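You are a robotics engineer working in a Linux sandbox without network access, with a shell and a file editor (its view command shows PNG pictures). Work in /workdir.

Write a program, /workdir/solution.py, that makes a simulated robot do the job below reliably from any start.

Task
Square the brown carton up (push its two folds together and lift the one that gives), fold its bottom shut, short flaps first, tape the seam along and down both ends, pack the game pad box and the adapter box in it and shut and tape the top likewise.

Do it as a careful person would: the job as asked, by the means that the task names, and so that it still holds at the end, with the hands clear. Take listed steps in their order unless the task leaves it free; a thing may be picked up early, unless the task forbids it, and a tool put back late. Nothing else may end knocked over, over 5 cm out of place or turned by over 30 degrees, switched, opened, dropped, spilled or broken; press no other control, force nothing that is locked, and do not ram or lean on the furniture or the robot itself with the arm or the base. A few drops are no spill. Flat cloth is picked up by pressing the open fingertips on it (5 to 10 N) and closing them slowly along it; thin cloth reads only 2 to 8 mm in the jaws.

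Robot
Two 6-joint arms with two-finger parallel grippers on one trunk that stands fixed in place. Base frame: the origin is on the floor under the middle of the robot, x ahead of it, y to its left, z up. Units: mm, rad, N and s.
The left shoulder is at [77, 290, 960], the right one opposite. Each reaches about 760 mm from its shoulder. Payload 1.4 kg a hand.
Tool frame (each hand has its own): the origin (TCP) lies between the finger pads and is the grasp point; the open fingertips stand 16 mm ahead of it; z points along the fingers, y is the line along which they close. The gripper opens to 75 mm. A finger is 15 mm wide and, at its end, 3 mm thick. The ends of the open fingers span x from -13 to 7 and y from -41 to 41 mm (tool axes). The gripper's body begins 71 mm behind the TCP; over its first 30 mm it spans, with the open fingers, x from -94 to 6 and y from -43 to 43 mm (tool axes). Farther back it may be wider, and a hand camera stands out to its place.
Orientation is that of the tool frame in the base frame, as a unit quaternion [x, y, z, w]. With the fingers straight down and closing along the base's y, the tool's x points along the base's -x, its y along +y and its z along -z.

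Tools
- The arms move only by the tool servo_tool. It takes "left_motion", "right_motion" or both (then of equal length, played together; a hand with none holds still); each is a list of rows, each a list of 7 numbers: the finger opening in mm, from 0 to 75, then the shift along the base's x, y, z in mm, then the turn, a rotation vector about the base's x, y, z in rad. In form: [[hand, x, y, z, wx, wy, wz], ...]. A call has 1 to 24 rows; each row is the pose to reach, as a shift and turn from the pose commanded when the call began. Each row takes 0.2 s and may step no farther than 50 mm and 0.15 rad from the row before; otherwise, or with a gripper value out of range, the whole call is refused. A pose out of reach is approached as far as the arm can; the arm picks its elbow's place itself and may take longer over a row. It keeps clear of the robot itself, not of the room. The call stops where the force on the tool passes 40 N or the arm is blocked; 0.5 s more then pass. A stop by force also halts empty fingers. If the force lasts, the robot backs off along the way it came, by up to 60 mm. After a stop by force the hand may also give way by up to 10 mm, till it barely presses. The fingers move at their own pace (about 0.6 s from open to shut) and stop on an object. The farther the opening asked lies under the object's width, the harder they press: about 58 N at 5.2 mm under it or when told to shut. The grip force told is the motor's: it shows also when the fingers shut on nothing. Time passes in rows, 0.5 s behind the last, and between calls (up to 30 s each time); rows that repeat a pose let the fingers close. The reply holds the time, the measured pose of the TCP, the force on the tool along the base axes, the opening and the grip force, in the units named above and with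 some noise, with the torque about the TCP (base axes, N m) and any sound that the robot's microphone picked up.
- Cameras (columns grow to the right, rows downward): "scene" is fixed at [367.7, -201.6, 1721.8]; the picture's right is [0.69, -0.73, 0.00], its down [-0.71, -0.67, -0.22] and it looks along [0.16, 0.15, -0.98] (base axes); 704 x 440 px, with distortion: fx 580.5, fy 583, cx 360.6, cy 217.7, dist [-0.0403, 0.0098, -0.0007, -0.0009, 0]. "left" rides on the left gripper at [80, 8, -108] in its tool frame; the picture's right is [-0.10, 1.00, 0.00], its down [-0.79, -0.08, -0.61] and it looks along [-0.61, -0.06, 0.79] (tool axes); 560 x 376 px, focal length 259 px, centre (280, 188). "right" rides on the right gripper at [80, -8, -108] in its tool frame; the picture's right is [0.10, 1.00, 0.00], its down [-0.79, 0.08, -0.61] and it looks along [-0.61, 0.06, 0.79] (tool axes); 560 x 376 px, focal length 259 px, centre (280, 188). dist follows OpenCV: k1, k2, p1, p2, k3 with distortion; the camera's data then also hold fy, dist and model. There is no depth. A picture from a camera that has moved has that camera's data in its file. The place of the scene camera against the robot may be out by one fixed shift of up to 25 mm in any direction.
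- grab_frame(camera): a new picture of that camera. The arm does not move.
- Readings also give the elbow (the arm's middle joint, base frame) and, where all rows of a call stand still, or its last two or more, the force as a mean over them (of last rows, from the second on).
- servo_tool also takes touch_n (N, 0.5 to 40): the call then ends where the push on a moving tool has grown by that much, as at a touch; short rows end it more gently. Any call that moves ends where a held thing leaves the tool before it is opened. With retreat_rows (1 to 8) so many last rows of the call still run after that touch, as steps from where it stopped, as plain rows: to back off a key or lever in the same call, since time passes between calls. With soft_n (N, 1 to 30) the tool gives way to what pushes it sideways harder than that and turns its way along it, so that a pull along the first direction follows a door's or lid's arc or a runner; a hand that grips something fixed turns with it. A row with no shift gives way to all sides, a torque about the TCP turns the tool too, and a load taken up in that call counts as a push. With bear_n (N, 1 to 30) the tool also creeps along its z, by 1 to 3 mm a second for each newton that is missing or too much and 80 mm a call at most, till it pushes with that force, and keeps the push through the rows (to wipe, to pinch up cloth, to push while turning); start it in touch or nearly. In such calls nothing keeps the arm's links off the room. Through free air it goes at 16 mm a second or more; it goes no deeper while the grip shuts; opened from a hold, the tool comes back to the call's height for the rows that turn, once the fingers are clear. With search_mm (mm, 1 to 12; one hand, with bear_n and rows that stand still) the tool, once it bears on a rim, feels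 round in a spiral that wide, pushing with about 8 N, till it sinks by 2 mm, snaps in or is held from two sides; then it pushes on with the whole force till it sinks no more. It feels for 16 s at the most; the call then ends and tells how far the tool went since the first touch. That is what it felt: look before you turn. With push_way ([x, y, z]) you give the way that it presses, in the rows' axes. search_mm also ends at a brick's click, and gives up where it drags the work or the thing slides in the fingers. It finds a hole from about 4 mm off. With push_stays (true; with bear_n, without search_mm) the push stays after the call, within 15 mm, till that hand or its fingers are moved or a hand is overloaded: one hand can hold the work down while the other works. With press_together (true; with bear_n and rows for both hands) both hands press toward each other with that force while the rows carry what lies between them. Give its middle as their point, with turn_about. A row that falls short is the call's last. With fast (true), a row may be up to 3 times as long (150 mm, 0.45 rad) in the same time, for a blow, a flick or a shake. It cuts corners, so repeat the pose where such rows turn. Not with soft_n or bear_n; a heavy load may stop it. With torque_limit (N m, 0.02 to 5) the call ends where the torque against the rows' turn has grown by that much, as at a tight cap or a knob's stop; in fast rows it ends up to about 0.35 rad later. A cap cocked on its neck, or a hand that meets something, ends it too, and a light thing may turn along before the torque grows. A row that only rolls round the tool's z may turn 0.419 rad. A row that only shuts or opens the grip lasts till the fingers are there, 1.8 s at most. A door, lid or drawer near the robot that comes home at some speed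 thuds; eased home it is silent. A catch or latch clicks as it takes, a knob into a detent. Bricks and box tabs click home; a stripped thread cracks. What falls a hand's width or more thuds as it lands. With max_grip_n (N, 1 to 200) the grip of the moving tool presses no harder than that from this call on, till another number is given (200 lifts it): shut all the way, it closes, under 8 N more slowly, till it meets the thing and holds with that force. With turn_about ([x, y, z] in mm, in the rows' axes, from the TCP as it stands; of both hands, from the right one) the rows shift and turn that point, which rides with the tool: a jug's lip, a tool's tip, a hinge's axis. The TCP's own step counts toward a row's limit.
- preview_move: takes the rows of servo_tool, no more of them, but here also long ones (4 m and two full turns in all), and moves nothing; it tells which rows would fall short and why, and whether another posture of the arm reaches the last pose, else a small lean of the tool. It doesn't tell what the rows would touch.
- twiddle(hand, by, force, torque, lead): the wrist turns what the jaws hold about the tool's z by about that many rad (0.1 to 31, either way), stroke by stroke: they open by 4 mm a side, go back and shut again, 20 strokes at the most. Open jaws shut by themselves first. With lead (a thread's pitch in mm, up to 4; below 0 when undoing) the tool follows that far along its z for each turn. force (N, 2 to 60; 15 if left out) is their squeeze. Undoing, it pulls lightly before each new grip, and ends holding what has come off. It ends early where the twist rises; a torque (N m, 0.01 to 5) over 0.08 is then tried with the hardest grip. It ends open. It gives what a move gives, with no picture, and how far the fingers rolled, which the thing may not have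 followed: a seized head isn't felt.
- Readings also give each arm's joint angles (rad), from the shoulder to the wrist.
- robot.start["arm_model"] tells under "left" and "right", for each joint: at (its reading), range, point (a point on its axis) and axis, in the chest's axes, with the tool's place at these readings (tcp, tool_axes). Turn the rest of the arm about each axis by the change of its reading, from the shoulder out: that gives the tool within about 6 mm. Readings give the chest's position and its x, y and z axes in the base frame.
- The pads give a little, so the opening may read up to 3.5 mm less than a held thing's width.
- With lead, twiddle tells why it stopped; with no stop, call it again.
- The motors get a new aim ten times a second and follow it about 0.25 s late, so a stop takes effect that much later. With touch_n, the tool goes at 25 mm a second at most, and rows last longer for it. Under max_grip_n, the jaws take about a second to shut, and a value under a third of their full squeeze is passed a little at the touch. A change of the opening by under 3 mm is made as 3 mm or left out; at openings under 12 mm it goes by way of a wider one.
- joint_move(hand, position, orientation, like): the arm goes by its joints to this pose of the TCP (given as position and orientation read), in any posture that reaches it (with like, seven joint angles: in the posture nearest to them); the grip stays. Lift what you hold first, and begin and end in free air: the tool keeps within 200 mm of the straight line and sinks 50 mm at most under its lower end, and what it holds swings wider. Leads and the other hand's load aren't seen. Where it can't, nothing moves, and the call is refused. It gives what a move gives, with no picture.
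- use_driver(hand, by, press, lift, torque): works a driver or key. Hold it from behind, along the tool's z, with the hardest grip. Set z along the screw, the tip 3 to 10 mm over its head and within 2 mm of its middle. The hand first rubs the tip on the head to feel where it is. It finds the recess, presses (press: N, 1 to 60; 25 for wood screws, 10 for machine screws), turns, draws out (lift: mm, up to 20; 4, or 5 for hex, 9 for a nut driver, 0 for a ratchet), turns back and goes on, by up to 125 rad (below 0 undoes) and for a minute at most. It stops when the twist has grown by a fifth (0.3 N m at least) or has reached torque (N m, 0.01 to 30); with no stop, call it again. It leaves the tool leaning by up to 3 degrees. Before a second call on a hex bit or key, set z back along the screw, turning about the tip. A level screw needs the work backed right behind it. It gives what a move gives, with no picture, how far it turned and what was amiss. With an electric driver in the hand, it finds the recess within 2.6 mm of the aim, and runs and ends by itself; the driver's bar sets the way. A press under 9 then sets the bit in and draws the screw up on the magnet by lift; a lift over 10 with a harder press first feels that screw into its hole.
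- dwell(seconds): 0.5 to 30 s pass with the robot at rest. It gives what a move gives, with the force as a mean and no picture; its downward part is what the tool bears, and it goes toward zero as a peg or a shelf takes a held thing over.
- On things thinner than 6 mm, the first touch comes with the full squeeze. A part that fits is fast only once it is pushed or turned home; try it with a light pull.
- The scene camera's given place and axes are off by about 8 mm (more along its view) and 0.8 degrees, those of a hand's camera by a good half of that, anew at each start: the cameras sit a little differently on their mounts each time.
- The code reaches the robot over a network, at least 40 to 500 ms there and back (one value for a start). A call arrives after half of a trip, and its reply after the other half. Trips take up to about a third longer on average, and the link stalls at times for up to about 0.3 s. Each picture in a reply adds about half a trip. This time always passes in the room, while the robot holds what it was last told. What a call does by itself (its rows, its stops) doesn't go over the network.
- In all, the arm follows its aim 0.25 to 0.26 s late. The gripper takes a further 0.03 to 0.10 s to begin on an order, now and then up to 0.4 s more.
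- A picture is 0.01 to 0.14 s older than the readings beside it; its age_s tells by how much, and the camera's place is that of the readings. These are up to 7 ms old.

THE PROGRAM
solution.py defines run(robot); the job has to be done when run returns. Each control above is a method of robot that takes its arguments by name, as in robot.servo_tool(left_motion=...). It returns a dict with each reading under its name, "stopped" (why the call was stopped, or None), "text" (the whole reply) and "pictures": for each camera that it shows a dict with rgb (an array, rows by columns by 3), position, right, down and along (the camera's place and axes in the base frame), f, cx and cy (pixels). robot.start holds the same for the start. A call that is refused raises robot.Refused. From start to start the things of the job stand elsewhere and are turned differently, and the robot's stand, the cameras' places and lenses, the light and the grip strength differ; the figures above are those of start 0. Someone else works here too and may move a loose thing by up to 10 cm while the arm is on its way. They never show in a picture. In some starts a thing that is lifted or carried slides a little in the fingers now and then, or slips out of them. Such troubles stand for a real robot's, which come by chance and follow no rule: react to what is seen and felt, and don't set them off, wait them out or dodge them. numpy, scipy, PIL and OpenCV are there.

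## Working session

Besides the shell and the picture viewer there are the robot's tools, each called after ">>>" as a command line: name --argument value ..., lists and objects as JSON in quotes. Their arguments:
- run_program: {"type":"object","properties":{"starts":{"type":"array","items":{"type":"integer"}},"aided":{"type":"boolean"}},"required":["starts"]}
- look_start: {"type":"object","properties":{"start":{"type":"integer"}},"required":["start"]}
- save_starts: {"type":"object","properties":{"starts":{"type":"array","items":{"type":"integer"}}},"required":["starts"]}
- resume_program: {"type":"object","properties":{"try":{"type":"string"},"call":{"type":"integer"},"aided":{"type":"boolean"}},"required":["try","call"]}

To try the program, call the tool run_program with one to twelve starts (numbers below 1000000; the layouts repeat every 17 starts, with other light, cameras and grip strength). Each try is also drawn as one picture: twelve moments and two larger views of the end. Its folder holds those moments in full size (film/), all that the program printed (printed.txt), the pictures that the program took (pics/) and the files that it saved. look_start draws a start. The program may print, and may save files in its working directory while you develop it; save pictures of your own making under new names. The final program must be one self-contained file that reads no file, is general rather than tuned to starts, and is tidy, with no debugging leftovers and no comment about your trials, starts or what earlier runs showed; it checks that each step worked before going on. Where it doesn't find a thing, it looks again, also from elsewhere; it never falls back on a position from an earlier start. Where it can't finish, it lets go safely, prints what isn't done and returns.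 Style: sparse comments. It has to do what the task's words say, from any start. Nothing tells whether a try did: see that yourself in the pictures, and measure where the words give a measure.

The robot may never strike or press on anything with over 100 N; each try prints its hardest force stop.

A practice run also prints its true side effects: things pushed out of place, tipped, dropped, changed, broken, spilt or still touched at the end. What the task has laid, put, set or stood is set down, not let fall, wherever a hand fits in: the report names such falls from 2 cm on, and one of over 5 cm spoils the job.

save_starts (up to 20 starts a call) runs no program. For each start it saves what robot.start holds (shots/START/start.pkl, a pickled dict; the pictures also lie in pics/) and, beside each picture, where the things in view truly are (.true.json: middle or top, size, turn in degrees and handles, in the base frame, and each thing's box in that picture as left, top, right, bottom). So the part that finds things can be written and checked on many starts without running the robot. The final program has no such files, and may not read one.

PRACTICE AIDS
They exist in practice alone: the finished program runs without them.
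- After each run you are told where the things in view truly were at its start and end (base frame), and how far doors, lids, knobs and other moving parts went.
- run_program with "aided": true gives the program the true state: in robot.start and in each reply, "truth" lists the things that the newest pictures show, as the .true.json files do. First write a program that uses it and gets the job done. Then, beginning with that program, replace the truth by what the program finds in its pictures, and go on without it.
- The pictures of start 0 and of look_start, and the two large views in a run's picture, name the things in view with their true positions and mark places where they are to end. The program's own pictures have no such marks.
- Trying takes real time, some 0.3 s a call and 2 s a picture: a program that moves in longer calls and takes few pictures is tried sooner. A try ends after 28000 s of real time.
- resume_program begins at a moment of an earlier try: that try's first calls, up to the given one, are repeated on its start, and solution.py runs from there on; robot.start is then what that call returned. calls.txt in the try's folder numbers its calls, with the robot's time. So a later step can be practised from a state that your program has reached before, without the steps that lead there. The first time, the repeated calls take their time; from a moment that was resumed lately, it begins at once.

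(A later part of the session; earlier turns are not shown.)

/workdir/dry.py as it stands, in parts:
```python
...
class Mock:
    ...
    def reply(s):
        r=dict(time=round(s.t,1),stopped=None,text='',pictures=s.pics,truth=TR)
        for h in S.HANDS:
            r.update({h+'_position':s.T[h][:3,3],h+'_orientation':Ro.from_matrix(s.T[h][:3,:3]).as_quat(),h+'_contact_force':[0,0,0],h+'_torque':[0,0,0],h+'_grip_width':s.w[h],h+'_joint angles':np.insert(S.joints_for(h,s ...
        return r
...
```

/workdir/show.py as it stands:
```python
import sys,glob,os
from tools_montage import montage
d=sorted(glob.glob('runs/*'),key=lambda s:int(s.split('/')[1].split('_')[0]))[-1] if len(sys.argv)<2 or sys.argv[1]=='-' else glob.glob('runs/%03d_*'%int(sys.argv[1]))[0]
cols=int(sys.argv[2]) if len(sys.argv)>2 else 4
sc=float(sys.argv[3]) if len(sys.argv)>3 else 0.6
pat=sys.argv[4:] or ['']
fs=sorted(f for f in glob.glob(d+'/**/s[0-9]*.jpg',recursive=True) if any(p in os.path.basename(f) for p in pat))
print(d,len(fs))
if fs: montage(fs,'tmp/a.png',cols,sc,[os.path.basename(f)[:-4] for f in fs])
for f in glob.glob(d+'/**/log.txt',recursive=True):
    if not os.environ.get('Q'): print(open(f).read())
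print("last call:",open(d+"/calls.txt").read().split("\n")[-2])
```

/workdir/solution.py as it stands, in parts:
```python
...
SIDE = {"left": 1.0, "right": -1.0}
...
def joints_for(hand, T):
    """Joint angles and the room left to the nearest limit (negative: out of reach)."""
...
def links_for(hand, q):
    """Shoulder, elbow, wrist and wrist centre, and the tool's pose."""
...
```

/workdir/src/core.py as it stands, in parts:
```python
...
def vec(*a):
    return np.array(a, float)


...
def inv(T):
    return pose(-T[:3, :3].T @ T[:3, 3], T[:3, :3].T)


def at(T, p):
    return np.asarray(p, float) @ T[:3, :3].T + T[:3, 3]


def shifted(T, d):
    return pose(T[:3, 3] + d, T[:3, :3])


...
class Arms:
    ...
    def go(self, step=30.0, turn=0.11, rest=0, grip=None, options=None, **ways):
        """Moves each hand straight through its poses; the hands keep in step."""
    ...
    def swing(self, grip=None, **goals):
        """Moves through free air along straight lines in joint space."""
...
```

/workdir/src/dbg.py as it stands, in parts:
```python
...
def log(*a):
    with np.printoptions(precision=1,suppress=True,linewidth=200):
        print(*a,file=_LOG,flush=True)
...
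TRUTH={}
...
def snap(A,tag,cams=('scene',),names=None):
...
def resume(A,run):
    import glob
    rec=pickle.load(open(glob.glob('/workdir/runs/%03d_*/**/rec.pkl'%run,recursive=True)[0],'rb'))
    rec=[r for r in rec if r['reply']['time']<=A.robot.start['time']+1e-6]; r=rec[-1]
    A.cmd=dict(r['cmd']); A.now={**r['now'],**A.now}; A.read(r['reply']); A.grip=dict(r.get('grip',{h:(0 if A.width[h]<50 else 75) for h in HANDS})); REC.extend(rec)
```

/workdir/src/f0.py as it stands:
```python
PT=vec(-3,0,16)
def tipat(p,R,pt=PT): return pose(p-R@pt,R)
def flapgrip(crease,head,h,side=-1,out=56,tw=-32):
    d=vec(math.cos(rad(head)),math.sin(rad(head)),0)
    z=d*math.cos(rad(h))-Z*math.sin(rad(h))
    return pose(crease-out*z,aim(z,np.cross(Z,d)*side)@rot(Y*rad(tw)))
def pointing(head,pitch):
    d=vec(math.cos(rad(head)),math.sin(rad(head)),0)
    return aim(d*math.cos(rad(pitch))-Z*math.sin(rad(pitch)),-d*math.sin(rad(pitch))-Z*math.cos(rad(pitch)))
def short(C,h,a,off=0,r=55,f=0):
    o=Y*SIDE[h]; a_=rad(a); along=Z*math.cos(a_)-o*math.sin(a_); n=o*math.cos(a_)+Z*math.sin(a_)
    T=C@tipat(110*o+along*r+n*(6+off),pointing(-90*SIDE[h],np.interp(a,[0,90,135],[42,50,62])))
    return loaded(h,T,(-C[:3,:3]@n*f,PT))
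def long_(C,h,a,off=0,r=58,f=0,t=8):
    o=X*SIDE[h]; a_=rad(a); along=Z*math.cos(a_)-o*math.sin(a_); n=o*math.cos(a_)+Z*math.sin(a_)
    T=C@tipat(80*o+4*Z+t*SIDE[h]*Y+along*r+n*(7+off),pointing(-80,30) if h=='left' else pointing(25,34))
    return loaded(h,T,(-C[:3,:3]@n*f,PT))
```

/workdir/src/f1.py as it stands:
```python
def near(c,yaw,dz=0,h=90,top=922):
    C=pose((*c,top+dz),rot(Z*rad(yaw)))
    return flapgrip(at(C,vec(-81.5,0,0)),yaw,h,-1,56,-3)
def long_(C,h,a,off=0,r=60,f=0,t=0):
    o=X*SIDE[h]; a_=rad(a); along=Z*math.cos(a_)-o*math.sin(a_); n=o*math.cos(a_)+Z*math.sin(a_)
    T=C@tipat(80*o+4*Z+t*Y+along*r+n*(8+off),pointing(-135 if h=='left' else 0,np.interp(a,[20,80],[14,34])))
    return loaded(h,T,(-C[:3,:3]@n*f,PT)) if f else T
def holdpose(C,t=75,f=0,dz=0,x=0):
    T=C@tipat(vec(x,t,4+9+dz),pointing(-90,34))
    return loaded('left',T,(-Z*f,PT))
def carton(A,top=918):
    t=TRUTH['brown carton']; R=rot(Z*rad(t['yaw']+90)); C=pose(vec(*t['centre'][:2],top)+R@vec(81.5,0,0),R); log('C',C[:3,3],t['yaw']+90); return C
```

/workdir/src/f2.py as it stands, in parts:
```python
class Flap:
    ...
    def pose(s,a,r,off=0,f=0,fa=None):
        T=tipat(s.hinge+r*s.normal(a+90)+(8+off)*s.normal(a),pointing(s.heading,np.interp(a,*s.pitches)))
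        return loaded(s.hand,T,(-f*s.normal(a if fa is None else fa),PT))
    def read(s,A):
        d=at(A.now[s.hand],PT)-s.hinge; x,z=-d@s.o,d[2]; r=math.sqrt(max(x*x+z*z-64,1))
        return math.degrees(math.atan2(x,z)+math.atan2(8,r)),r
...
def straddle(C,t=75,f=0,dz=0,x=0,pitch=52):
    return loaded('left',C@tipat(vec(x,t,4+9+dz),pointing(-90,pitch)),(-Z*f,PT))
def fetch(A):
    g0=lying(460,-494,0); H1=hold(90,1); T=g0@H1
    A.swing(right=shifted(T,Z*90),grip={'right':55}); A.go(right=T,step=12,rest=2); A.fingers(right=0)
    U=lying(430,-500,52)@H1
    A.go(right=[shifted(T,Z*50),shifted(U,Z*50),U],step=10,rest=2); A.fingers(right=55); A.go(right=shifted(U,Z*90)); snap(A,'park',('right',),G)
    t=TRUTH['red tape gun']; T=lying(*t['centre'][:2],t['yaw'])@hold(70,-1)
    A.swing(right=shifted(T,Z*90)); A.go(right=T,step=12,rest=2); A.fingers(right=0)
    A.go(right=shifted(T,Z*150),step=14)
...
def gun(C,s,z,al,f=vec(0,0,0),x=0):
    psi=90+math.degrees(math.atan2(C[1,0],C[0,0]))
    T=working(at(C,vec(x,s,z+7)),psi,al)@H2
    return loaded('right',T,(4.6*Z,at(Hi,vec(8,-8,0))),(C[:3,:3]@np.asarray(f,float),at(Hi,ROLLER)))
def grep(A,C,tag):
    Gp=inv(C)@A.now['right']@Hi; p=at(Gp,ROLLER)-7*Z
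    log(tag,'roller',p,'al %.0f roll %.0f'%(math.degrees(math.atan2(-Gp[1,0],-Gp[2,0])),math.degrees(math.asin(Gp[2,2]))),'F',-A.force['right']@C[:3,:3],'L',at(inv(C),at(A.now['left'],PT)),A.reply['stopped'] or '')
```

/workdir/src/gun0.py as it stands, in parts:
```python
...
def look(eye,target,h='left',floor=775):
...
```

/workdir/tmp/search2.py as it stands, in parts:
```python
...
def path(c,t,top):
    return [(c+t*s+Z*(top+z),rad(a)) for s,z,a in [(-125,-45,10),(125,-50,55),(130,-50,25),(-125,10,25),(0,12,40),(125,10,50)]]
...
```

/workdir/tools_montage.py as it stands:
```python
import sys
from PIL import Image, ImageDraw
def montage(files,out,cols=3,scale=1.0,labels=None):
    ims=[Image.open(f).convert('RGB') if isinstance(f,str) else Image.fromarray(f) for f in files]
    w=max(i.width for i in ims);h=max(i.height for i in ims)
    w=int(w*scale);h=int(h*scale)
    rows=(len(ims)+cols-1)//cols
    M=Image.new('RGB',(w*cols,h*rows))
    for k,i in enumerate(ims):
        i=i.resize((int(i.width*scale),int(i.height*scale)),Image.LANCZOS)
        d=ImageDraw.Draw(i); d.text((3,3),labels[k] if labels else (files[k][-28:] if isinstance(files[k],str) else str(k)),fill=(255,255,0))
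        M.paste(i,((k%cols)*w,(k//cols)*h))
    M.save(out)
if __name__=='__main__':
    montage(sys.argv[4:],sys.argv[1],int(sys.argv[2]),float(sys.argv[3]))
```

View /workdir/tmp/a.png

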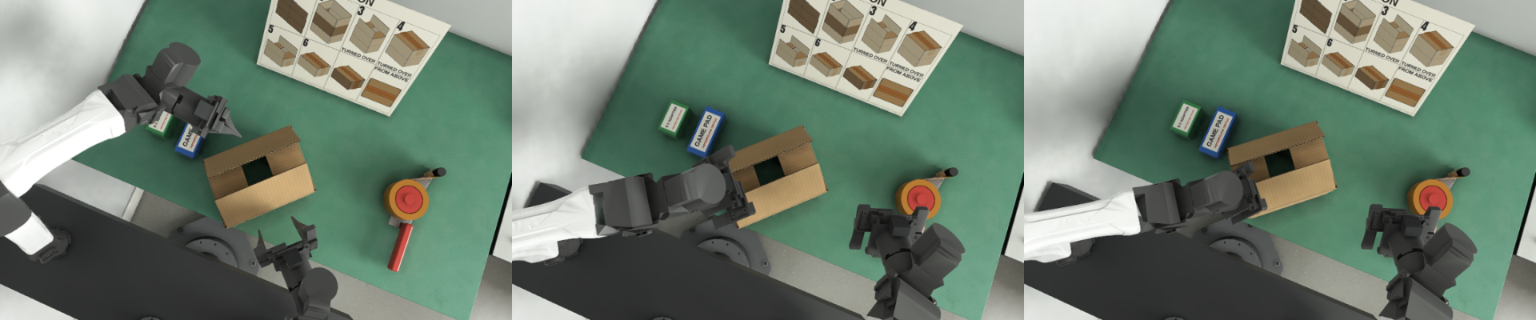

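```bash
cd /workdir
cat > src/e12.py <<'E'
def run(robot):
    A=Arms(robot); resume(A,32); snap(A,'s'); C=carton(A)
    R=Flap(C@pose((0,-35,0)),'right',-X,80,4,0,([18,70],[76,66]))
    A.go(right=[shifted(A.cmd['right'],Z*60),R.pose(45,55,20)],step=15)
    A.go(step=7,right=[R.pose(55,55,0,1),R.pose(70,55,0,4),R.pose(90,55,0,9)],rest=2); snap(A,'pin'); log(R.read(A)); C=carton(A)
    A.swing(left=straddle(C,dz=75,x=15),grip={'left':75})
    A.go(step=7,left=[straddle(C,dz=50,x=15),straddle(C,dz=25,x=12,f=3),straddle(C,dz=5,x=6,f=6),straddle(C,f=10)],rest=2); snap(A,'down'); log(at(inv(C),at(A.now['left'],PT)))
    A.go(left=straddle(C,f=16),rest=2)
    A.go(step=10,right=[R.pose(90,55,0,0),R.pose(90,55,50)]); snap(A,'hold'); log(at(inv(C),at(A.now['left'],PT)))
    if TRUTH['brown carton front bottom flap']['now']<80 or TRUTH['brown carton back bottom flap']['now']<80: return
    C=carton(A)
    A.swing(right=tipat(vec(380,-330,1000),pointing(20,50)))
    fetch(A)
    A.swing(right=gun(C,-190,40,20)); grep(A,C,'ready'); snap(A,'ready',('scene','left','right'))
E
./mk.sh src/core.py src/dbg.py src/gun0.py src/f0.py src/f1.py src/f2.py src/e12.py; cat dry.py; python3 dry.py 32 115
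```

```text
"""Dry run of solution.py on a perfect mock robot: shows reach problems. usage: dry.py [run [call]]"""
import sys,os,glob,pickle,numpy as np
from scipy.spatial.transform import Rotation as Ro
os.makedirs('/workdir/tmp/dry',exist_ok=True); os.chdir('/workdir/tmp/dry'); open('log.txt','w'); sys.path.insert(0,'/workdir')
import solution as S
TR=[dict(name='brown carton front bottom flap',now=90),dict(name='brown carton back bottom flap',now=90),dict(name='red tape gun',centre=[430,-500,769],yaw=52),dict(name='brown carton',centre=[335,-144,871],yaw=-45,tilt=90)]
class Mock:
    class Refused(Exception): pass
    def __init__(s):
        s.start=pickle.load(open('/workdir/shots/15/start.pkl','rb')); s.pics=s.start['pictures']; s.n=0
        s.T={h:S.pose(s.start[h+'_position'],Ro.from_quat(s.start[h+'_orientation']).as_matrix()) for h in S.HANDS}; s.w={h:75 for h in S.HANDS}; s.t=0
        if len(sys.argv)>1:
            d=glob.glob('/workdir/runs/%03d_*'%int(sys.argv[1]))[0]; L=open(d+'/calls.txt').read().split('\n')[:-1]
            s.t=float(L[int(sys.argv[2])-1 if len(sys.argv)>2 else -1].split()[1])+0.06
            r=[r for r in pickle.load(open(d+'/rec.pkl','rb')) if r['reply']['time']<=s.t][-1]; s.T=dict(r['cmd']); s.start=s.reply()
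    def reply(s):
        r=dict(time=round(s.t,1),stopped=None,text='',pictures=s.pics,truth=TR)
        for h in S.HANDS:
            r.update({h+'_position':s.T[h][:3,3],h+'_orientation':Ro.from_matrix(s.T[h][:3,:3]).as_quat(),h+'_contact_force':[0,0,0],h+'_torque':[0,0,0],h+'_grip_width':s.w[h],h+'_joint angles':np.insert(S.joints_for(h,s.T[h])[0],2,0)})
        return r
    def servo_tool(s,**k):
        s.n+=1
        for h in S.HANDS:
            rows=k.get(h+'_motion')
            if rows is None: continue
            Ts=[S.pose(s.T[h][:3,3]+r[1:4],S.rot(r[4:])@s.T[h][:3,:3]) for r in rows]
            m=[S.joints_for(h,T)[1] for T in Ts]; i=int(np.argmin(m))
            g=[S.gap(a,b) for a,b in zip([s.T[h]]+Ts,Ts)]
            if max(a for a,b in g)>50 or max(b for a,b in g)>.15: print('call',s.n,h,'STEP',np.max(g,0))
            if m[i]<0.08:
                f=sys._getframe(); names=[]
                while f:
                    if f.f_code.co_filename.endswith('solution.py'): names.append('%s:%d'%(f.f_code.co_name,f.f_lineno))
                    f=f.f_back
                print('call',s.n,h,'margin %.2f row %d/%d'%(m[i],i+1,len(m)),Ts[i][:3,3].round(),S.joints_for(h,Ts[i])[0].round(2),names[-2:])
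            s.T[h]=Ts[-1]; s.w[h]=rows[-1][0]
        s.t+=0.5+0.2*len(k.get('left_motion') or k['right_motion']); return s.reply()
    def grab_frame(s,**k): return s.reply()
    def dwell(s,seconds): s.t+=seconds; return s.reply()
m=Mock(); S.run(m); print('dry run done: %d calls, t=%.0f'%(m.n,m.t))
dry run done: 20 calls, t=246
```

>>> resume_program --try "032_start15" --call 115 --aided true

```text
start 15: the program ran to its end; ended at 250 s after 28 calls; force stops 0; side effects: carton back bottom is still touched; carton front bottom is still touched; tape gun is still touched; picture: runs/033_start15/film.png
truly, at the start (base frame, mm): brown carton middle [440.0, -85.0, 742.0], turned -90.0 degrees; game pad box middle [450.0, 125.0, 760.0], turned -90.0 degrees; brown carton inside top [395.0, -85.0, 823.0], turned -90.0 degrees; adapter box middle [450.0, 220.0, 765.0], turned -90.0 degrees; red tape gun middle [460.0, -494.0, 769.0], turned 0.0 degrees; brown carton right bottom flap middle [353.0, -275.0, 745.0], turned to -0.0 degrees (shut 90.0, open 0.0); brown carton back bottom flap middle [349.0, -245.0, 751.0], turned to 0.0 degrees (shut 90.0, open 0.0); brown carton left bottom flap middle [353.0, -55.0, 748.0], turned to 0.0 degrees (shut 90.0, open 0.0); brown carton left wall middle [440.0, -55.0, 748.0], turned to 2.0 degrees (shut 90.0, open 0.0); brown carton front bottom flap middle [349.0, -85.0, 742.0], turned to 0.0 degrees (shut 90.0, open 0.0); brown carton back wall middle [440.0, -245.0, 751.0], turned to 178.0 degrees (shut 90.0, open 0.0); brown carton left top flap middle [527.0, -55.0, 748.0], turned to 0.0 degrees (shut 90.0, open 0.0); brown carton front top flap middle [531.0, -85.0, 742.0], turned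 to 0.0 degrees (shut 90.0, open 0.0); brown carton back top flap middle [531.0, -245.0, 751.0], turned to 0.0 degrees (shut 90.0, open 0.0)
truly, at the end (base frame, mm): brown carton middle [325.0, -154.0, 871.0], turned -46.0 degrees; game pad box middle [450.0, 125.0, 760.0], turned -90.0 degrees; brown carton inside top [383.0, -96.0, 916.0], turned -46.0 degrees; adapter box middle [450.0, 220.0, 765.0], turned -90.0 degrees; brown carton left bottom flap middle [334.0, -49.0, 918.0], turned to 90.1 degrees (shut 90.0, open 0.0); brown carton left wall middle [307.0, -18.0, 871.0], turned to 87.7 degrees (shut 90.0, open 0.0); red tape gun middle [517.0, -226.0, 1114.0], turned -42.0 degrees; brown carton front bottom flap middle [354.0, -125.0, 922.0], turned to 90.3 degrees (shut 90.0, open 0.0); brown carton back bottom flap middle [417.0, -72.0, 923.0], turned to 88.1 degrees (shut 90.0, open 0.0); brown carton back wall middle [446.0, -43.0, 871.0], turned to 92.3 degrees (shut 90.0, open 0.0); brown carton left top flap middle [308.0, -19.0, 784.0], turned to 1.1 degrees (shut 90.0, open 0.0); brown carton right bottom flap middle [436.0, -148.0, 917.0], turned to 92.0 degrees (shut 90.0, open 0.0); brown carton right wall middle [464.0, -178.0, 871.0], turned to 87.7 degrees (shut 90.0, open 0.0)
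truly, parts that move: brown carton right bottom flap turns from 90 (shut) to 0 (open) degrees: -0 at the start, -0 to 92.1 on the way, 92 at the end; brown carton back bottom flap turns from 90 (shut) to 0 (open) degrees: 0 at the start, -0.3 to 88.1 on the way, 88.1 at the end; brown carton left bottom flap turns from 90 (shut) to 0 (open) degrees: 0 at the start, 0 to 90.2 on the way, 90.1 at the end; brown carton left wall turns from 90 (shut) to 0 (open) degrees: 2 at the start, 2 to 89.5 on the way, 87.7 at the end; brown carton front bottom flap turns from 90 (shut) to 0 (open) degrees: 0 at the start, 0 to 90.3 on the way, 90.3 at the end; brown carton back wall turns from 90 (shut) to 0 (open) degrees: 178 at the start, 90.5 to 178 on the way, 92.3 at the end; brown carton left top flap turns from 90 (shut) to 0 (open) degrees: 0 at the start, 0 to 1.1 on the way, 1.1 at the end; brown carton front top flap turns from 90 (shut) to 0 (open) degrees: 0 at the start, 0 to 5.8 on the way, 5.8 at the end
```

```bash
cd /workdir && python3 show.py - 3 0.6 pin down hold ready
```

```text
runs/033_start15 6
   s bB=40.6 fB=51.2 lB=90.1 lW=87.6 rB=92 rW=87.6 ncarton[329, -149, 871] y-45.0 t90
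C [386.6 -91.4 918. ] 45.0
   pin bB=40.6 fB=90.3 lB=90.1 lW=87.6 rW=87.6 ncarton[328, -151, 871] y-45.0 t90
(94.69874963788068, 51.77346455975438)
C [385.6 -93.4 918. ] 45.0
   down bB=85 fB=90.3 lB=90.1 lW=87.6 rW=87.6 ncarton[327, -151, 871] y-45.0 t90
[15.9 80.9  4.5]
   hold bB=86.4 fB=90.3 lB=90.1 lW=87.6 rW=87.6 ncarton[326, -152, 871] y-45.0 t90
[15.1 83.2  2.6]
C [383.6 -94.4 918. ] 45.0
   park bB=87.7 fB=90.3 fT=5.6 lB=90.1 lW=87.7 rW=87.7 tapegun[429, -496, 769] y50.0 t0
ready roller [   2.2 -190.2   41.4] al 20 roll -0 F [ 1.7 -0.7  6.5] L [15.2 82.5  2.2] 
   ready bB=88.1 fB=90.3 fT=5.8 lB=90.1 lW=87.7 rB=92 rW=87.7 ncarton[325, -154, 871] y-46.0 t90

last call: 143 249.9 s grab_frame
```

View /workdir/tmp/a.png

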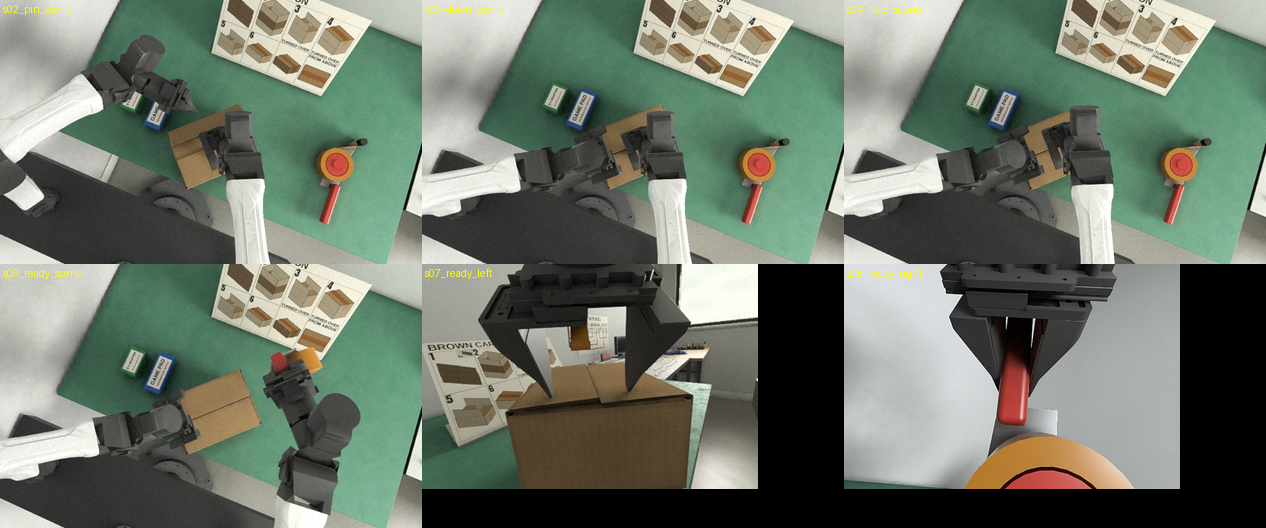

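```bash
cd /workdir
cat > src/e13.py <<'E'
def allt(A):
    for t in A.reply.get('truth',[]):
        if 'tape' in t['name']: log({k:v for k,v in t.items() if k not in('box',)})
def run(robot):
    A=Arms(robot); resume(A,33); snap(A,'s'); C=carton(A)
    A.go(right=[gun(C,-150,0,15),gun(C,-140,-50,15)],step=15); grep(A,C,'low')
    A.go(right=gun(C,-125,-50,15,(0,6,0)),step=6,rest=3); grep(A,C,'wall'); snap(A,'wall',('scene','left'))
    A.go(right=gun(C,-125,-25,15,(0,6,2)),step=5); grep(A,C,'w2')
    A.go(right=gun(C,-125,0,20,(0,6,2)),step=5); grep(A,C,'w3'); snap(A,'w3',('scene','left'))
    A.go(right=[gun(C,-121.5,8.5,25,(0,5,-4)),gun(C,-113,12,30,(0,2,-7)),gun(C,-90,12,38,(0,2,-8))],step=5); grep(A,C,'top'); snap(A,'top',('scene','left'))
    A.go(right=gun(C,-50,12,38,(0,2,-8)),step=8); grep(A,C,'top2'); r=snap(A,'top2',('scene','left'))
    log([t['name'] for t in r['truth']])
E
./mk.sh src/core.py src/dbg.py src/gun0.py src/f0.py src/f1.py src/f2.py src/e13.py; sed -i 's/centre=\[335,-144,871\],yaw=-45/centre=[325,-154,871],yaw=-46/' dry.py; python3 dry.py 33 143
```

```text
dry run done: 7 calls, t=267
```

>>> resume_program --try "033_start15" --call 143 --aided true

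```text
start 15: the program ran to its end; ended at 269 s after 16 calls; force stops 0; side effects: carton back bottom is still touched; carton front bottom is still touched; tape gun is still touched; picture: runs/034_start15/film.png
truly, at the start (base frame, mm): brown carton middle [440.0, -85.0, 742.0], turned -90.0 degrees; game pad box middle [450.0, 125.0, 760.0], turned -90.0 degrees; brown carton inside top [395.0, -85.0, 823.0], turned -90.0 degrees; adapter box middle [450.0, 220.0, 765.0], turned -90.0 degrees; red tape gun middle [460.0, -494.0, 769.0], turned 0.0 degrees; brown carton right bottom flap middle [353.0, -275.0, 745.0], turned to -0.0 degrees (shut 90.0, open 0.0); brown carton back bottom flap middle [349.0, -245.0, 751.0], turned to 0.0 degrees (shut 90.0, open 0.0); brown carton left bottom flap middle [353.0, -55.0, 748.0], turned to 0.0 degrees (shut 90.0, open 0.0); brown carton left wall middle [440.0, -55.0, 748.0], turned to 2.0 degrees (shut 90.0, open 0.0); brown carton front bottom flap middle [349.0, -85.0, 742.0], turned to 0.0 degrees (shut 90.0, open 0.0); brown carton back wall middle [440.0, -245.0, 751.0], turned to 178.0 degrees (shut 90.0, open 0.0); brown carton left top flap middle [527.0, -55.0, 748.0], turned to 0.0 degrees (shut 90.0, open 0.0); brown carton front top flap middle [531.0, -85.0, 742.0], turned to 0.0 degrees (shut 90.0, open 0.0); brown carton back top flap middle [531.0, -245.0, 751.0], turned to 0.0 degrees (shut 90.0, open 0.0)
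truly, at the end (base frame, mm): brown carton middle [323.0, -154.0, 871.0], turned -45.0 degrees; game pad box middle [450.0, 125.0, 760.0], turned -90.0 degrees; brown carton inside top [381.0, -96.0, 916.0], turned -45.0 degrees; adapter box middle [450.0, 220.0, 765.0], turned -90.0 degrees; brown carton left bottom flap middle [331.0, -48.0, 917.0], turned to 90.7 degrees (shut 90.0, open 0.0); brown carton left wall middle [304.0, -19.0, 871.0], turned to 87.9 degrees (shut 90.0, open 0.0); red tape gun middle [400.0, -114.0, 1080.0], turned -44.0 degrees; brown carton back bottom flap middle [414.0, -71.0, 922.0], turned to 90.4 degrees (shut 90.0, open 0.0); brown carton front bottom flap middle [352.0, -125.0, 922.0], turned to 90.3 degrees (shut 90.0, open 0.0); brown carton back wall middle [443.0, -42.0, 871.0], turned to 92.1 degrees (shut 90.0, open 0.0); brown carton right bottom flap middle [434.0, -147.0, 917.0], turned to 92.0 degrees (shut 90.0, open 0.0); brown carton right wall middle [462.0, -177.0, 871.0], turned to 87.9 degrees (shut 90.0, open 0.0)
truly, parts that move: brown carton right bottom flap turns from 90 (shut) to 0 (open) degrees: -0 at the start, -0 to 92 on the way, 92 at the end; brown carton back bottom flap turns from 90 (shut) to 0 (open) degrees: 0 at the start, 0 to 90.4 on the way, 90.4 at the end; brown carton left bottom flap turns from 90 (shut) to 0 (open) degrees: 0 at the start, 0 to 90.7 on the way, 90.7 at the end; brown carton left wall turns from 90 (shut) to 0 (open) degrees: 2 at the start, 2 to 87.9 on the way, 87.9 at the end; brown carton front bottom flap turns from 90 (shut) to 0 (open) degrees: 0 at the start, 0 to 90.3 on the way, 90.3 at the end; brown carton back wall turns from 90 (shut) to 0 (open)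 degrees: 178 at the start, 92.1 to 178 on the way, 92.1 at the end; brown carton left top flap turns from 90 (shut) to 0 (open) degrees: 0 at the start, 0 to 1.1 on the way, 1.1 at the end; brown carton front top flap turns from 90 (shut) to 0 (open) degrees: 0 at the start, 0 to 0 on the way, 0 at the end
```

```bash
cd /workdir && python3 show.py - 4 0.55 wall w3 top
```

```text
runs/034_start15 8
   s bB=88.1 fB=90.3 lB=90.1 lW=87.7 rB=92 rW=87.7 ncarton[325, -154, 871] y-46.0 t90
C [383.6 -97.4 918. ] 44.0
low roller [   1.6 -140.6  -49.3] al 15 roll -0 F [-1.8  1.6  2.2] L [15.7 85.1  2.1] 
   TEXT ['heard: rip']
wall roller [   2.3 -124.6  -47.5] al 15 roll -1 F [-0.3  6.   3.1] L [15.6 87.   1.9] 
   wall bB=89.1 fB=90.3 lB=90.1 lW=87.7 rB=92 ncarton[324, -153, 872] y-45.0 t90
   TEXT ['heard: rip']
w2 roller [   6.9 -121.3  -18.4] al 15 roll -1 F [-0.   4.7  4.4] L [15.5 91.9  2.3] 
   TEXT ['heard: rip']
w3 roller [  17.9 -114.2   15.1] al 19 roll -3 F [1.2 2.7 3.6] L [14.9 91.9  2.1] 
   w3 bB=90.3 fB=90.3 lB=90.1 lW=87.9 ncarton[322, -152, 873] y-45.0 t90
top roller [ 13.4 -70.   11. ] al 35 roll -2 F [-1.2  0.9 -7.4] L [13.8 87.1  1.4] 
   top bB=90.4 fB=90.3 lB=90.7 lW=87.9 rB=92 rW=87.9 ncarton[323, -154, 871] y-45.0 t90
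   TEXT ['right hand out of reach, approached as far as the arm can: row 4 (row 4: the arm would meet the other arm; short by 4.0 mm and 0.0 rad)', 'the left forearm leant on something, up to 6 N', 'heard: rip']
top2 roller [  3.  -62.6  11.2] al 35 roll -2 F [ 0.9  7.4 -5.5] L [13.9 87.1  1.4] 
   top2 bB=90.4 fB=90.3 lB=90.7 lW=87.9 rB=92 rW=87.9 ncarton[323, -154, 871] y-45.0 t90
['brown carton', 'game pad box', 'brown carton inside', 'adapter box', 'brown carton left bottom flap', 'brown carton left wall', 'red tape gun', 'brown carton back bottom flap', 'brown carton front bottom flap', 'brown carton back wall', 'brown carton right bottom flap', 'brown carton right wall']

last call: 159 268.5 s grab_frame
```

View /workdir/tmp/a.png

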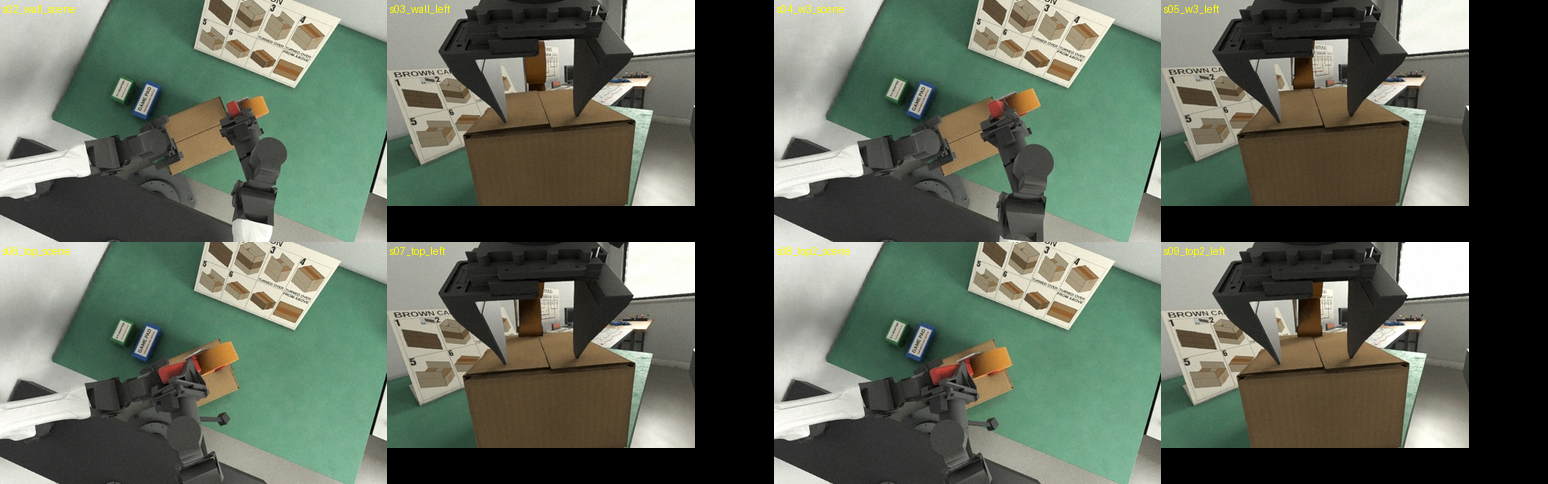

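```bash
cd /workdir && python3 - <<'E'
import cv2,numpy as np
f=cv2.imread('runs/034_start15/film.png'); print(f.shape)
h=f.shape[0]
cv2.imwrite('tmp/a.png',f[int(h*0.62):])
E
```

```text
(1000, 1280, 3)
```

View /workdir/tmp/a.png

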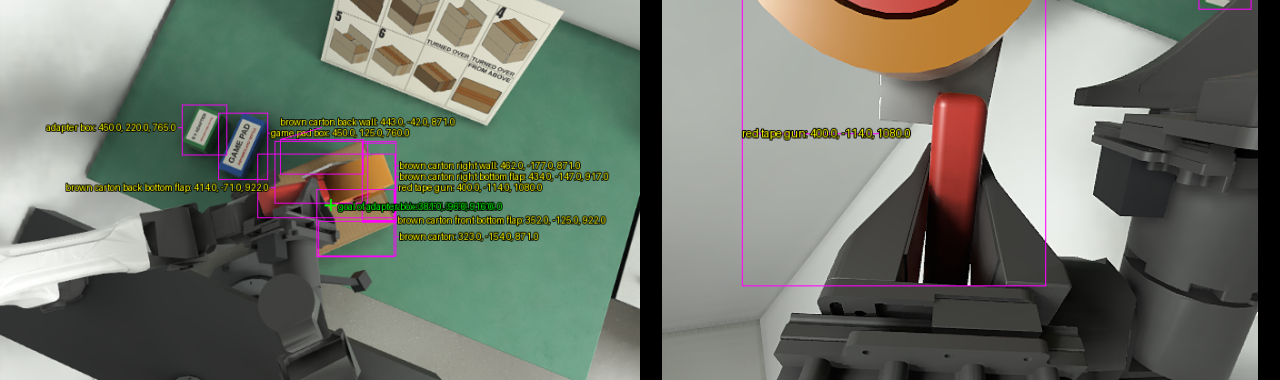

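```bash
cd /workdir && tail -9 runs/034_start15/calls.txt && cat > src/e14.py <<'E'
def run(robot):
    A=Arms(robot); resume(A,34); snap(A,'s'); C=carton(A)
    A.go(right=gun(C,-75,12,35,(0,1,-9)),left=straddle(C),step=8)
    A.go(left=[straddle(C,dz=30),straddle(C,dz=40,t=150,x=40)],step=12); grep(A,C,'off'); snap(A,'off',('scene','left'))
    A.swing(left=look(vec(520,150,990),at(C,vec(0,20,-10)))); snap(A,'view',('left',))
    for s in (-30,20,70,105):
        A.go(right=gun(C,s,12,38,(0,2,-9)),step=8); grep(A,C,'top%d'%s); snap(A,'top%d'%s,('left',)); C=carton(A)
    snap(A,'end')
E
./mk.sh src/core.py src/dbg.py src/gun0.py src/f0.py src/f1.py src/f2.py src/e14.py; python3 dry.py 34 156
```

```text
151 260.2 s grab_frame
152 260.3 s grab_frame
153 265.8 s servo_tool
154 266.7 s servo_tool
155 266.8 s grab_frame
156 266.9 s grab_frame
157 268.3 s servo_tool
158 268.4 s grab_frame
159 268.5 s grab_frame
dry run done: 7 calls, t=283
```

>>> resume_program --try "034_start15" --call 156 --aided true

```text
start 15: the program ran to its end; ended at 274 s after 16 calls; force stops 0; side effects: carton back bottom is still touched; carton front bottom is still touched; tape gun is still touched; picture: runs/035_start15/film.png
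truly, at the start (base frame, mm): brown carton middle [440.0, -85.0, 742.0], turned -90.0 degrees; game pad box middle [450.0, 125.0, 760.0], turned -90.0 degrees; brown carton inside top [395.0, -85.0, 823.0], turned -90.0 degrees; adapter box middle [450.0, 220.0, 765.0], turned -90.0 degrees; red tape gun middle [460.0, -494.0, 769.0], turned 0.0 degrees; brown carton right bottom flap middle [353.0, -275.0, 745.0], turned to -0.0 degrees (shut 90.0, open 0.0); brown carton back bottom flap middle [349.0, -245.0, 751.0], turned to 0.0 degrees (shut 90.0, open 0.0); brown carton left bottom flap middle [353.0, -55.0, 748.0], turned to 0.0 degrees (shut 90.0, open 0.0); brown carton left wall middle [440.0, -55.0, 748.0], turned to 2.0 degrees (shut 90.0, open 0.0); brown carton front bottom flap middle [349.0, -85.0, 742.0], turned to 0.0 degrees (shut 90.0, open 0.0); brown carton back wall middle [440.0, -245.0, 751.0], turned to 178.0 degrees (shut 90.0, open 0.0); brown carton left top flap middle [527.0, -55.0, 748.0], turned to 0.0 degrees (shut 90.0, open 0.0); brown carton front top flap middle [531.0, -85.0, 742.0], turned to 0.0 degrees (shut 90.0, open 0.0); brown carton back top flap middle [531.0, -245.0, 751.0], turned to 0.0 degrees (shut 90.0, open 0.0)
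truly, at the end (base frame, mm): brown carton middle [323.0, -154.0, 871.0], turned -45.0 degrees; game pad box middle [450.0, 125.0, 760.0], turned -90.0 degrees; brown carton inside top [380.0, -96.0, 916.0], turned -45.0 degrees; adapter box middle [450.0, 220.0, 765.0], turned -90.0 degrees; brown carton left bottom flap middle [331.0, -49.0, 917.0], turned to 90.7 degrees (shut 90.0, open 0.0); brown carton left wall middle [303.0, -19.0, 871.0], turned to 87.8 degrees (shut 90.0, open 0.0); red tape gun middle [409.0, -112.0, 1080.0], turned -40.0 degrees; brown carton front bottom flap middle [351.0, -125.0, 922.0], turned to 90.3 degrees (shut 90.0, open 0.0); brown carton back bottom flap middle [414.0, -71.0, 922.0], turned to 90.4 degrees (shut 90.0, open 0.0); brown carton back wall middle [442.0, -42.0, 871.0], turned to 92.2 degrees (shut 90.0, open 0.0); brown carton right bottom flap middle [434.0, -147.0, 917.0], turned to 92.0 degrees (shut 90.0, open 0.0); brown carton right wall middle [462.0, -177.0, 871.0], turned to 87.8 degrees (shut 90.0, open 0.0)
truly, parts that move: brown carton right bottom flap turns from 90 (shut) to 0 (open) degrees: -0 at the start, -0 to 92 on the way, 92 at the end; brown carton back bottom flap turns from 90 (shut) to 0 (open) degrees: 0 at the start, 0 to 90.4 on the way, 90.4 at the end; brown carton left bottom flap turns from 90 (shut) to 0 (open) degrees: 0 at the start, 0 to 90.7 on the way, 90.7 at the end; brown carton left wall turns from 90 (shut) to 0 (open) degrees: 2 at the start, 2 to 87.9 on the way, 87.8 at the end; brown carton front bottom flap turns from 90 (shut) to 0 (open) degrees: 0 at the start, 0 to 90.3 on the way, 90.3 at the end; brown carton back wall turns from 90 (shut) to 0 (open)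 degrees: 178 at the start, 92.1 to 178 on the way, 92.2 at the end; brown carton left top flap turns from 90 (shut) to 0 (open) degrees: 0 at the start, 0 to 1.1 on the way, 1.1 at the end; brown carton front top flap turns from 90 (shut) to 0 (open) degrees: 0 at the start, 0 to 0 on the way, 0 at the end
```

```bash
cd /workdir && python3 show.py - 3 0.75 view top end
```

```text
runs/035_start15 6
   s bB=90.4 fB=90.3 lB=90.7 lW=87.9 rB=92 rW=87.9 ncarton[323, -154, 871] y-45.0 t90
C [380.6 -96.4 918. ] 45.0
   TEXT ['left hand out of reach, approached as far as the arm can: row 4 (row 4: the arm would meet the other arm; short by 5.0 mm and 0.017 rad)']
   TEXT ['left hand out of reach, approached as far as the arm can: row 1 (row 1: the arm would meet the other arm; short by 11.0 mm and 0.017 rad)']
off roller [ 12.6 -72.3  10.7] al 35 roll -2 F [-1.1  0.5 -5. ] L [16.  82.6  2.5] 
   off bB=90.4 fB=90.3 lB=90.7 lW=87.9 rB=92 rW=87.9 ncarton[323, -154, 871] y-45.0 t90
   TEXT ['left hand out of reach, approached as far as the arm can: row 1 (row 1: the arm would meet the other arm; short by 12.0 mm and 0.105 rad)']
   view bB=90.4 fB=90.3 lB=90.7 lW=87.8 rB=92 rW=87.8 ncarton[323, -154, 871] y-45.0 t90
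   TEXT ['right hand out of reach, approached as far as the arm can: row 1 (row 1: the arm would meet the other arm; short by 8.0 mm and 0.017 rad)']
top-30 roller [ 12.4 -72.2  10.8] al 35 roll -2 F [-1.   0.3 -4.3] L [16.  82.6  2.5] 
   top-30 bB=90.4 fB=90.3 lB=90.7 lW=87.8 rB=92 rW=87.8 ncarton[323, -154, 871] y-45.0 t90
C [380.6 -96.4 918. ] 45.0
   TEXT ['right hand out of reach, approached as far as the arm can: row 1 (row 1: the arm would meet the other arm; short by 8.0 mm and 0.0 rad)']
top20 roller [ 12.4 -72.2  10.8] al 35 roll -2 F [-0.4  0.8 -4.1] L [16.  82.6  2.5] 
   top20 bB=90.4 fB=90.3 lB=90.7 lW=87.8 rB=92 rW=87.8 ncarton[323, -154, 871] y-45.0 t90
C [380.6 -96.4 918. ] 45.0
   TEXT ['right hand out of reach, approached as far as the arm can: row 1 (row 1: the arm would meet the other arm; short by 8.0 mm and 0.0 rad)']
top70 roller [ 12.4 -72.2  10.8] al 35 roll -2 F [-0.8  1.5 -4.2] L [16.  82.6  2.5] 
   top70 bB=90.4 fB=90.3 lB=90.7 lW=87.8 rB=92 rW=87.8 ncarton[323, -154, 871] y-45.0 t90
C [380.6 -96.4 918. ] 45.0
   TEXT ['right hand out of reach, approached as far as the arm can: row 1 (row 1: the arm would meet the other arm; short by 8.0 mm and 0.0 rad)']
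top105 roller [ 12.4 -72.2  10.8] al 35 roll -2 F [ 0.1  0.6 -4.3] L [16.  82.6  2.5] 
   top105 bB=90.4 fB=90.3 lB=90.7 lW=87.8 rB=92 rW=87.8 ncarton[323, -154, 871] y-45.0 t90
C [380.6 -96.4 918. ] 45.0
   end bB=90.4 fB=90.3 lB=90.7 lW=87.8 rB=92 rW=87.8 ncarton[323, -154, 871] y-45.0 t90

last call: 172 273.8 s grab_frame
```

View /workdir/tmp/a.png

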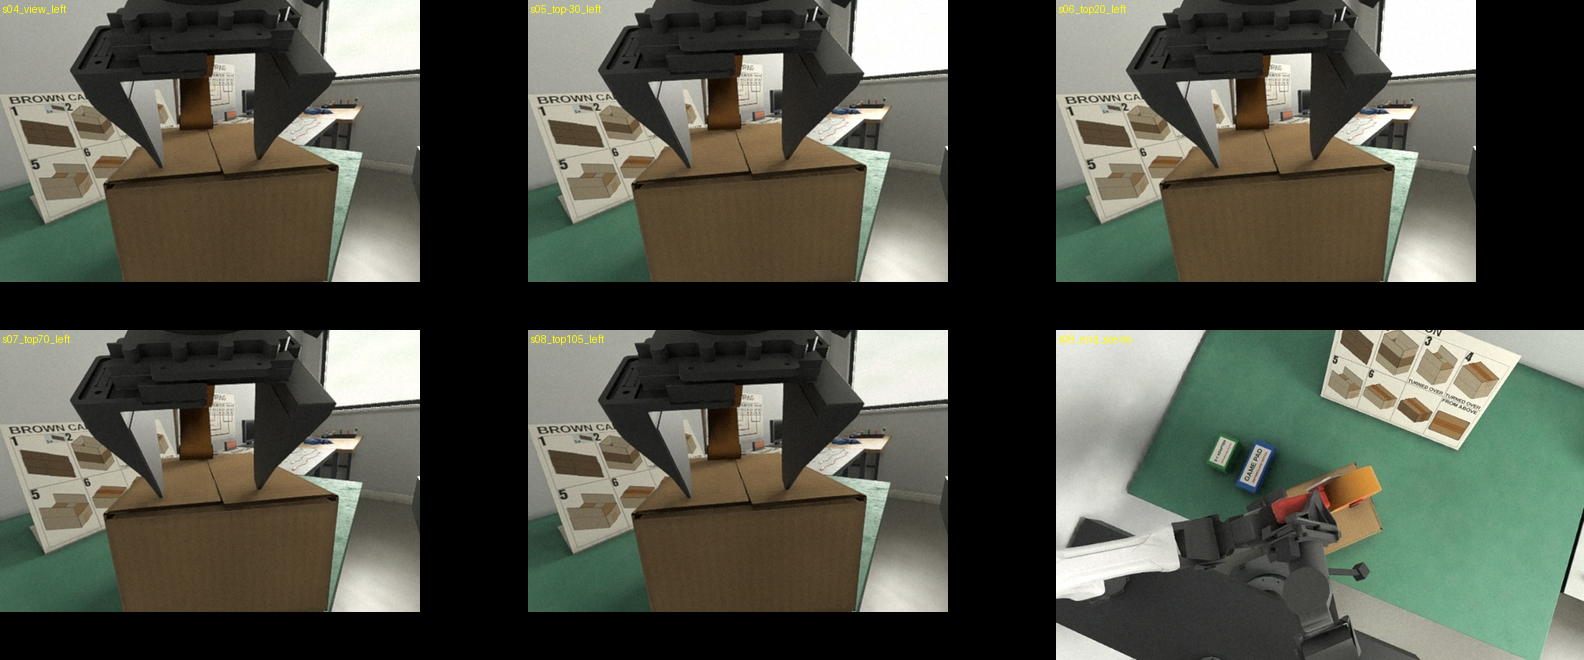

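```bash
cd /workdir && cat > tmp/clear.py <<'E'
import numpy as np
def segd(p,q,r,s):
    t=np.linspace(0,1,13)[:,None]; A=p+(q-p)*t; d=s-r
    u=np.clip((A-r)@d/max(d@d,1e-9),0,1)[:,None]
    return np.linalg.norm(A-(r+d*u),axis=1).min()
def caps(S,h,T):
    q=S.joints_for(h,T)[0]; P,U=S.links_for(h,q); k=S.SIDE[h]; a=lambda *p:S.at(U,S.vec(*p))
    return dict(upper=(P[0],P[1],45),fore=(P[1],P[2],40),wrist=(P[2],P[3],40),body=(P[3],a(-44,0,-85),42),rail=(a(-44,-45,-85),a(-44,45,-85),25),fing=(a(-30,0,-70),a(-3,0,10),18),cam=(a(0,0,-120),a(80,8*k,-108),18))
def clearance(S,L,R,n=1):
    a,b=caps(S,'left',L),caps(S,'right',R)
    o=sorted((round(segd(u[0],u[1],v[0],v[1])-u[2]-v[2]),i,j) for i,u in a.items() for j,v in b.items())
    return o[:n]
E
python3 - <<'E'
import sys,pickle,numpy as np
sys.path[:0]=['/workdir','/workdir/tmp']
import os; os.chdir('/workdir/tmp/dry')
import solution as S
from clear import *
for run,sl in (('034',slice(-3,None)),('035',slice(-7,-4))):
  for r in pickle.load(open('/workdir/runs/%s_start15/rec.pkl'%run,'rb'))[sl]:
    print(run,r['reply']['time'],clearance(S,r['now']['left'],r['now']['right'],3),clearance(S,r['cmd']['left'],r['cmd']['right'],2))
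E
```

```text
034 260.2 [(140, 'body', 'rail'), (142, 'wrist', 'rail'), (156, 'rail', 'rail')] [(158, 'fore', 'rail'), (158, 'wrist', 'rail')]
034 266.7 [(39, 'body', 'rail'), (41, 'wrist', 'rail'), (60, 'body', 'body')] [(51, 'wrist', 'rail'), (53, 'fore', 'rail')]
034 268.3 [(32, 'body', 'rail'), (33, 'wrist', 'rail'), (51, 'fore', 'rail')] [(48, 'fore', 'rail'), (48, 'wrist', 'rail')]
035 268.4 [(38, 'body', 'rail'), (40, 'wrist', 'rail'), (59, 'body', 'body')] [(38, 'body', 'rail'), (40, 'wrist', 'rail')]
035 269.2 [(38, 'body', 'rail'), (40, 'wrist', 'rail'), (60, 'body', 'body')] [(38, 'body', 'rail'), (40, 'wrist', 'rail')]
035 270.2 [(38, 'body', 'rail'), (40, 'wrist', 'rail'), (59, 'body', 'body')] [(38, 'body', 'rail'), (40, 'wrist', 'rail')]
```

```bash
cd /workdir && python3 - <<'E'
s=open('dry.py').read()
s=s.replace("import solution as S","import solution as S\nsys.path.insert(0,'/workdir/tmp'); from clear import clearance")
s=s.replace("        s.n+=1\n","        s.n+=1; tr={}\n")
s=s.replace("            s.T[h]=Ts[-1]; s.w[h]=rows[-1][0]\n","            s.T[h]=Ts[-1]; s.w[h]=rows[-1][0]; tr[h]=Ts\n        n=len(next(iter(tr.values()))); c=min((clearance(S,*[tr[h][i] if h in tr else s.T[h] for h in S.HANDS])[0],i) for i in range(n))\n        if c[0][0]<55: print('call',s.n,'CLEAR',c,n)\n")
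open('dry.py','w').write(s)
E
cat > src/e14.py <<'E'
def run(robot):
    A=Arms(robot); resume(A,34); snap(A,'s'); C=carton(A)
    A.go(right=gun(C,-85,12,33,(0,1,-9),x=-12),step=8)
    A.go(left=[straddle(C,t=90,dz=0,x=10),straddle(C,dz=10,t=150,x=40),straddle(C,dz=10,t=180,x=120)],step=12); grep(A,C,'off'); snap(A,'off',('scene','left'))
    A.swing(left=look(vec(520,150,990),at(C,vec(0,20,-10)))); snap(A,'view',('left',))
    for s in (-30,20,70,105):
        A.go(right=gun(C,s,12,38,(0,2,-9),x=-12),step=8); grep(A,C,'top%d'%s); snap(A,'top%d'%s,('left',)); C=carton(A)
    snap(A,'end')
E
./mk.sh src/core.py src/dbg.py src/gun0.py src/f0.py src/f1.py src/f2.py src/e14.py; python3 dry.py 34 156
```

```text
dry run done: 7 calls, t=284
```

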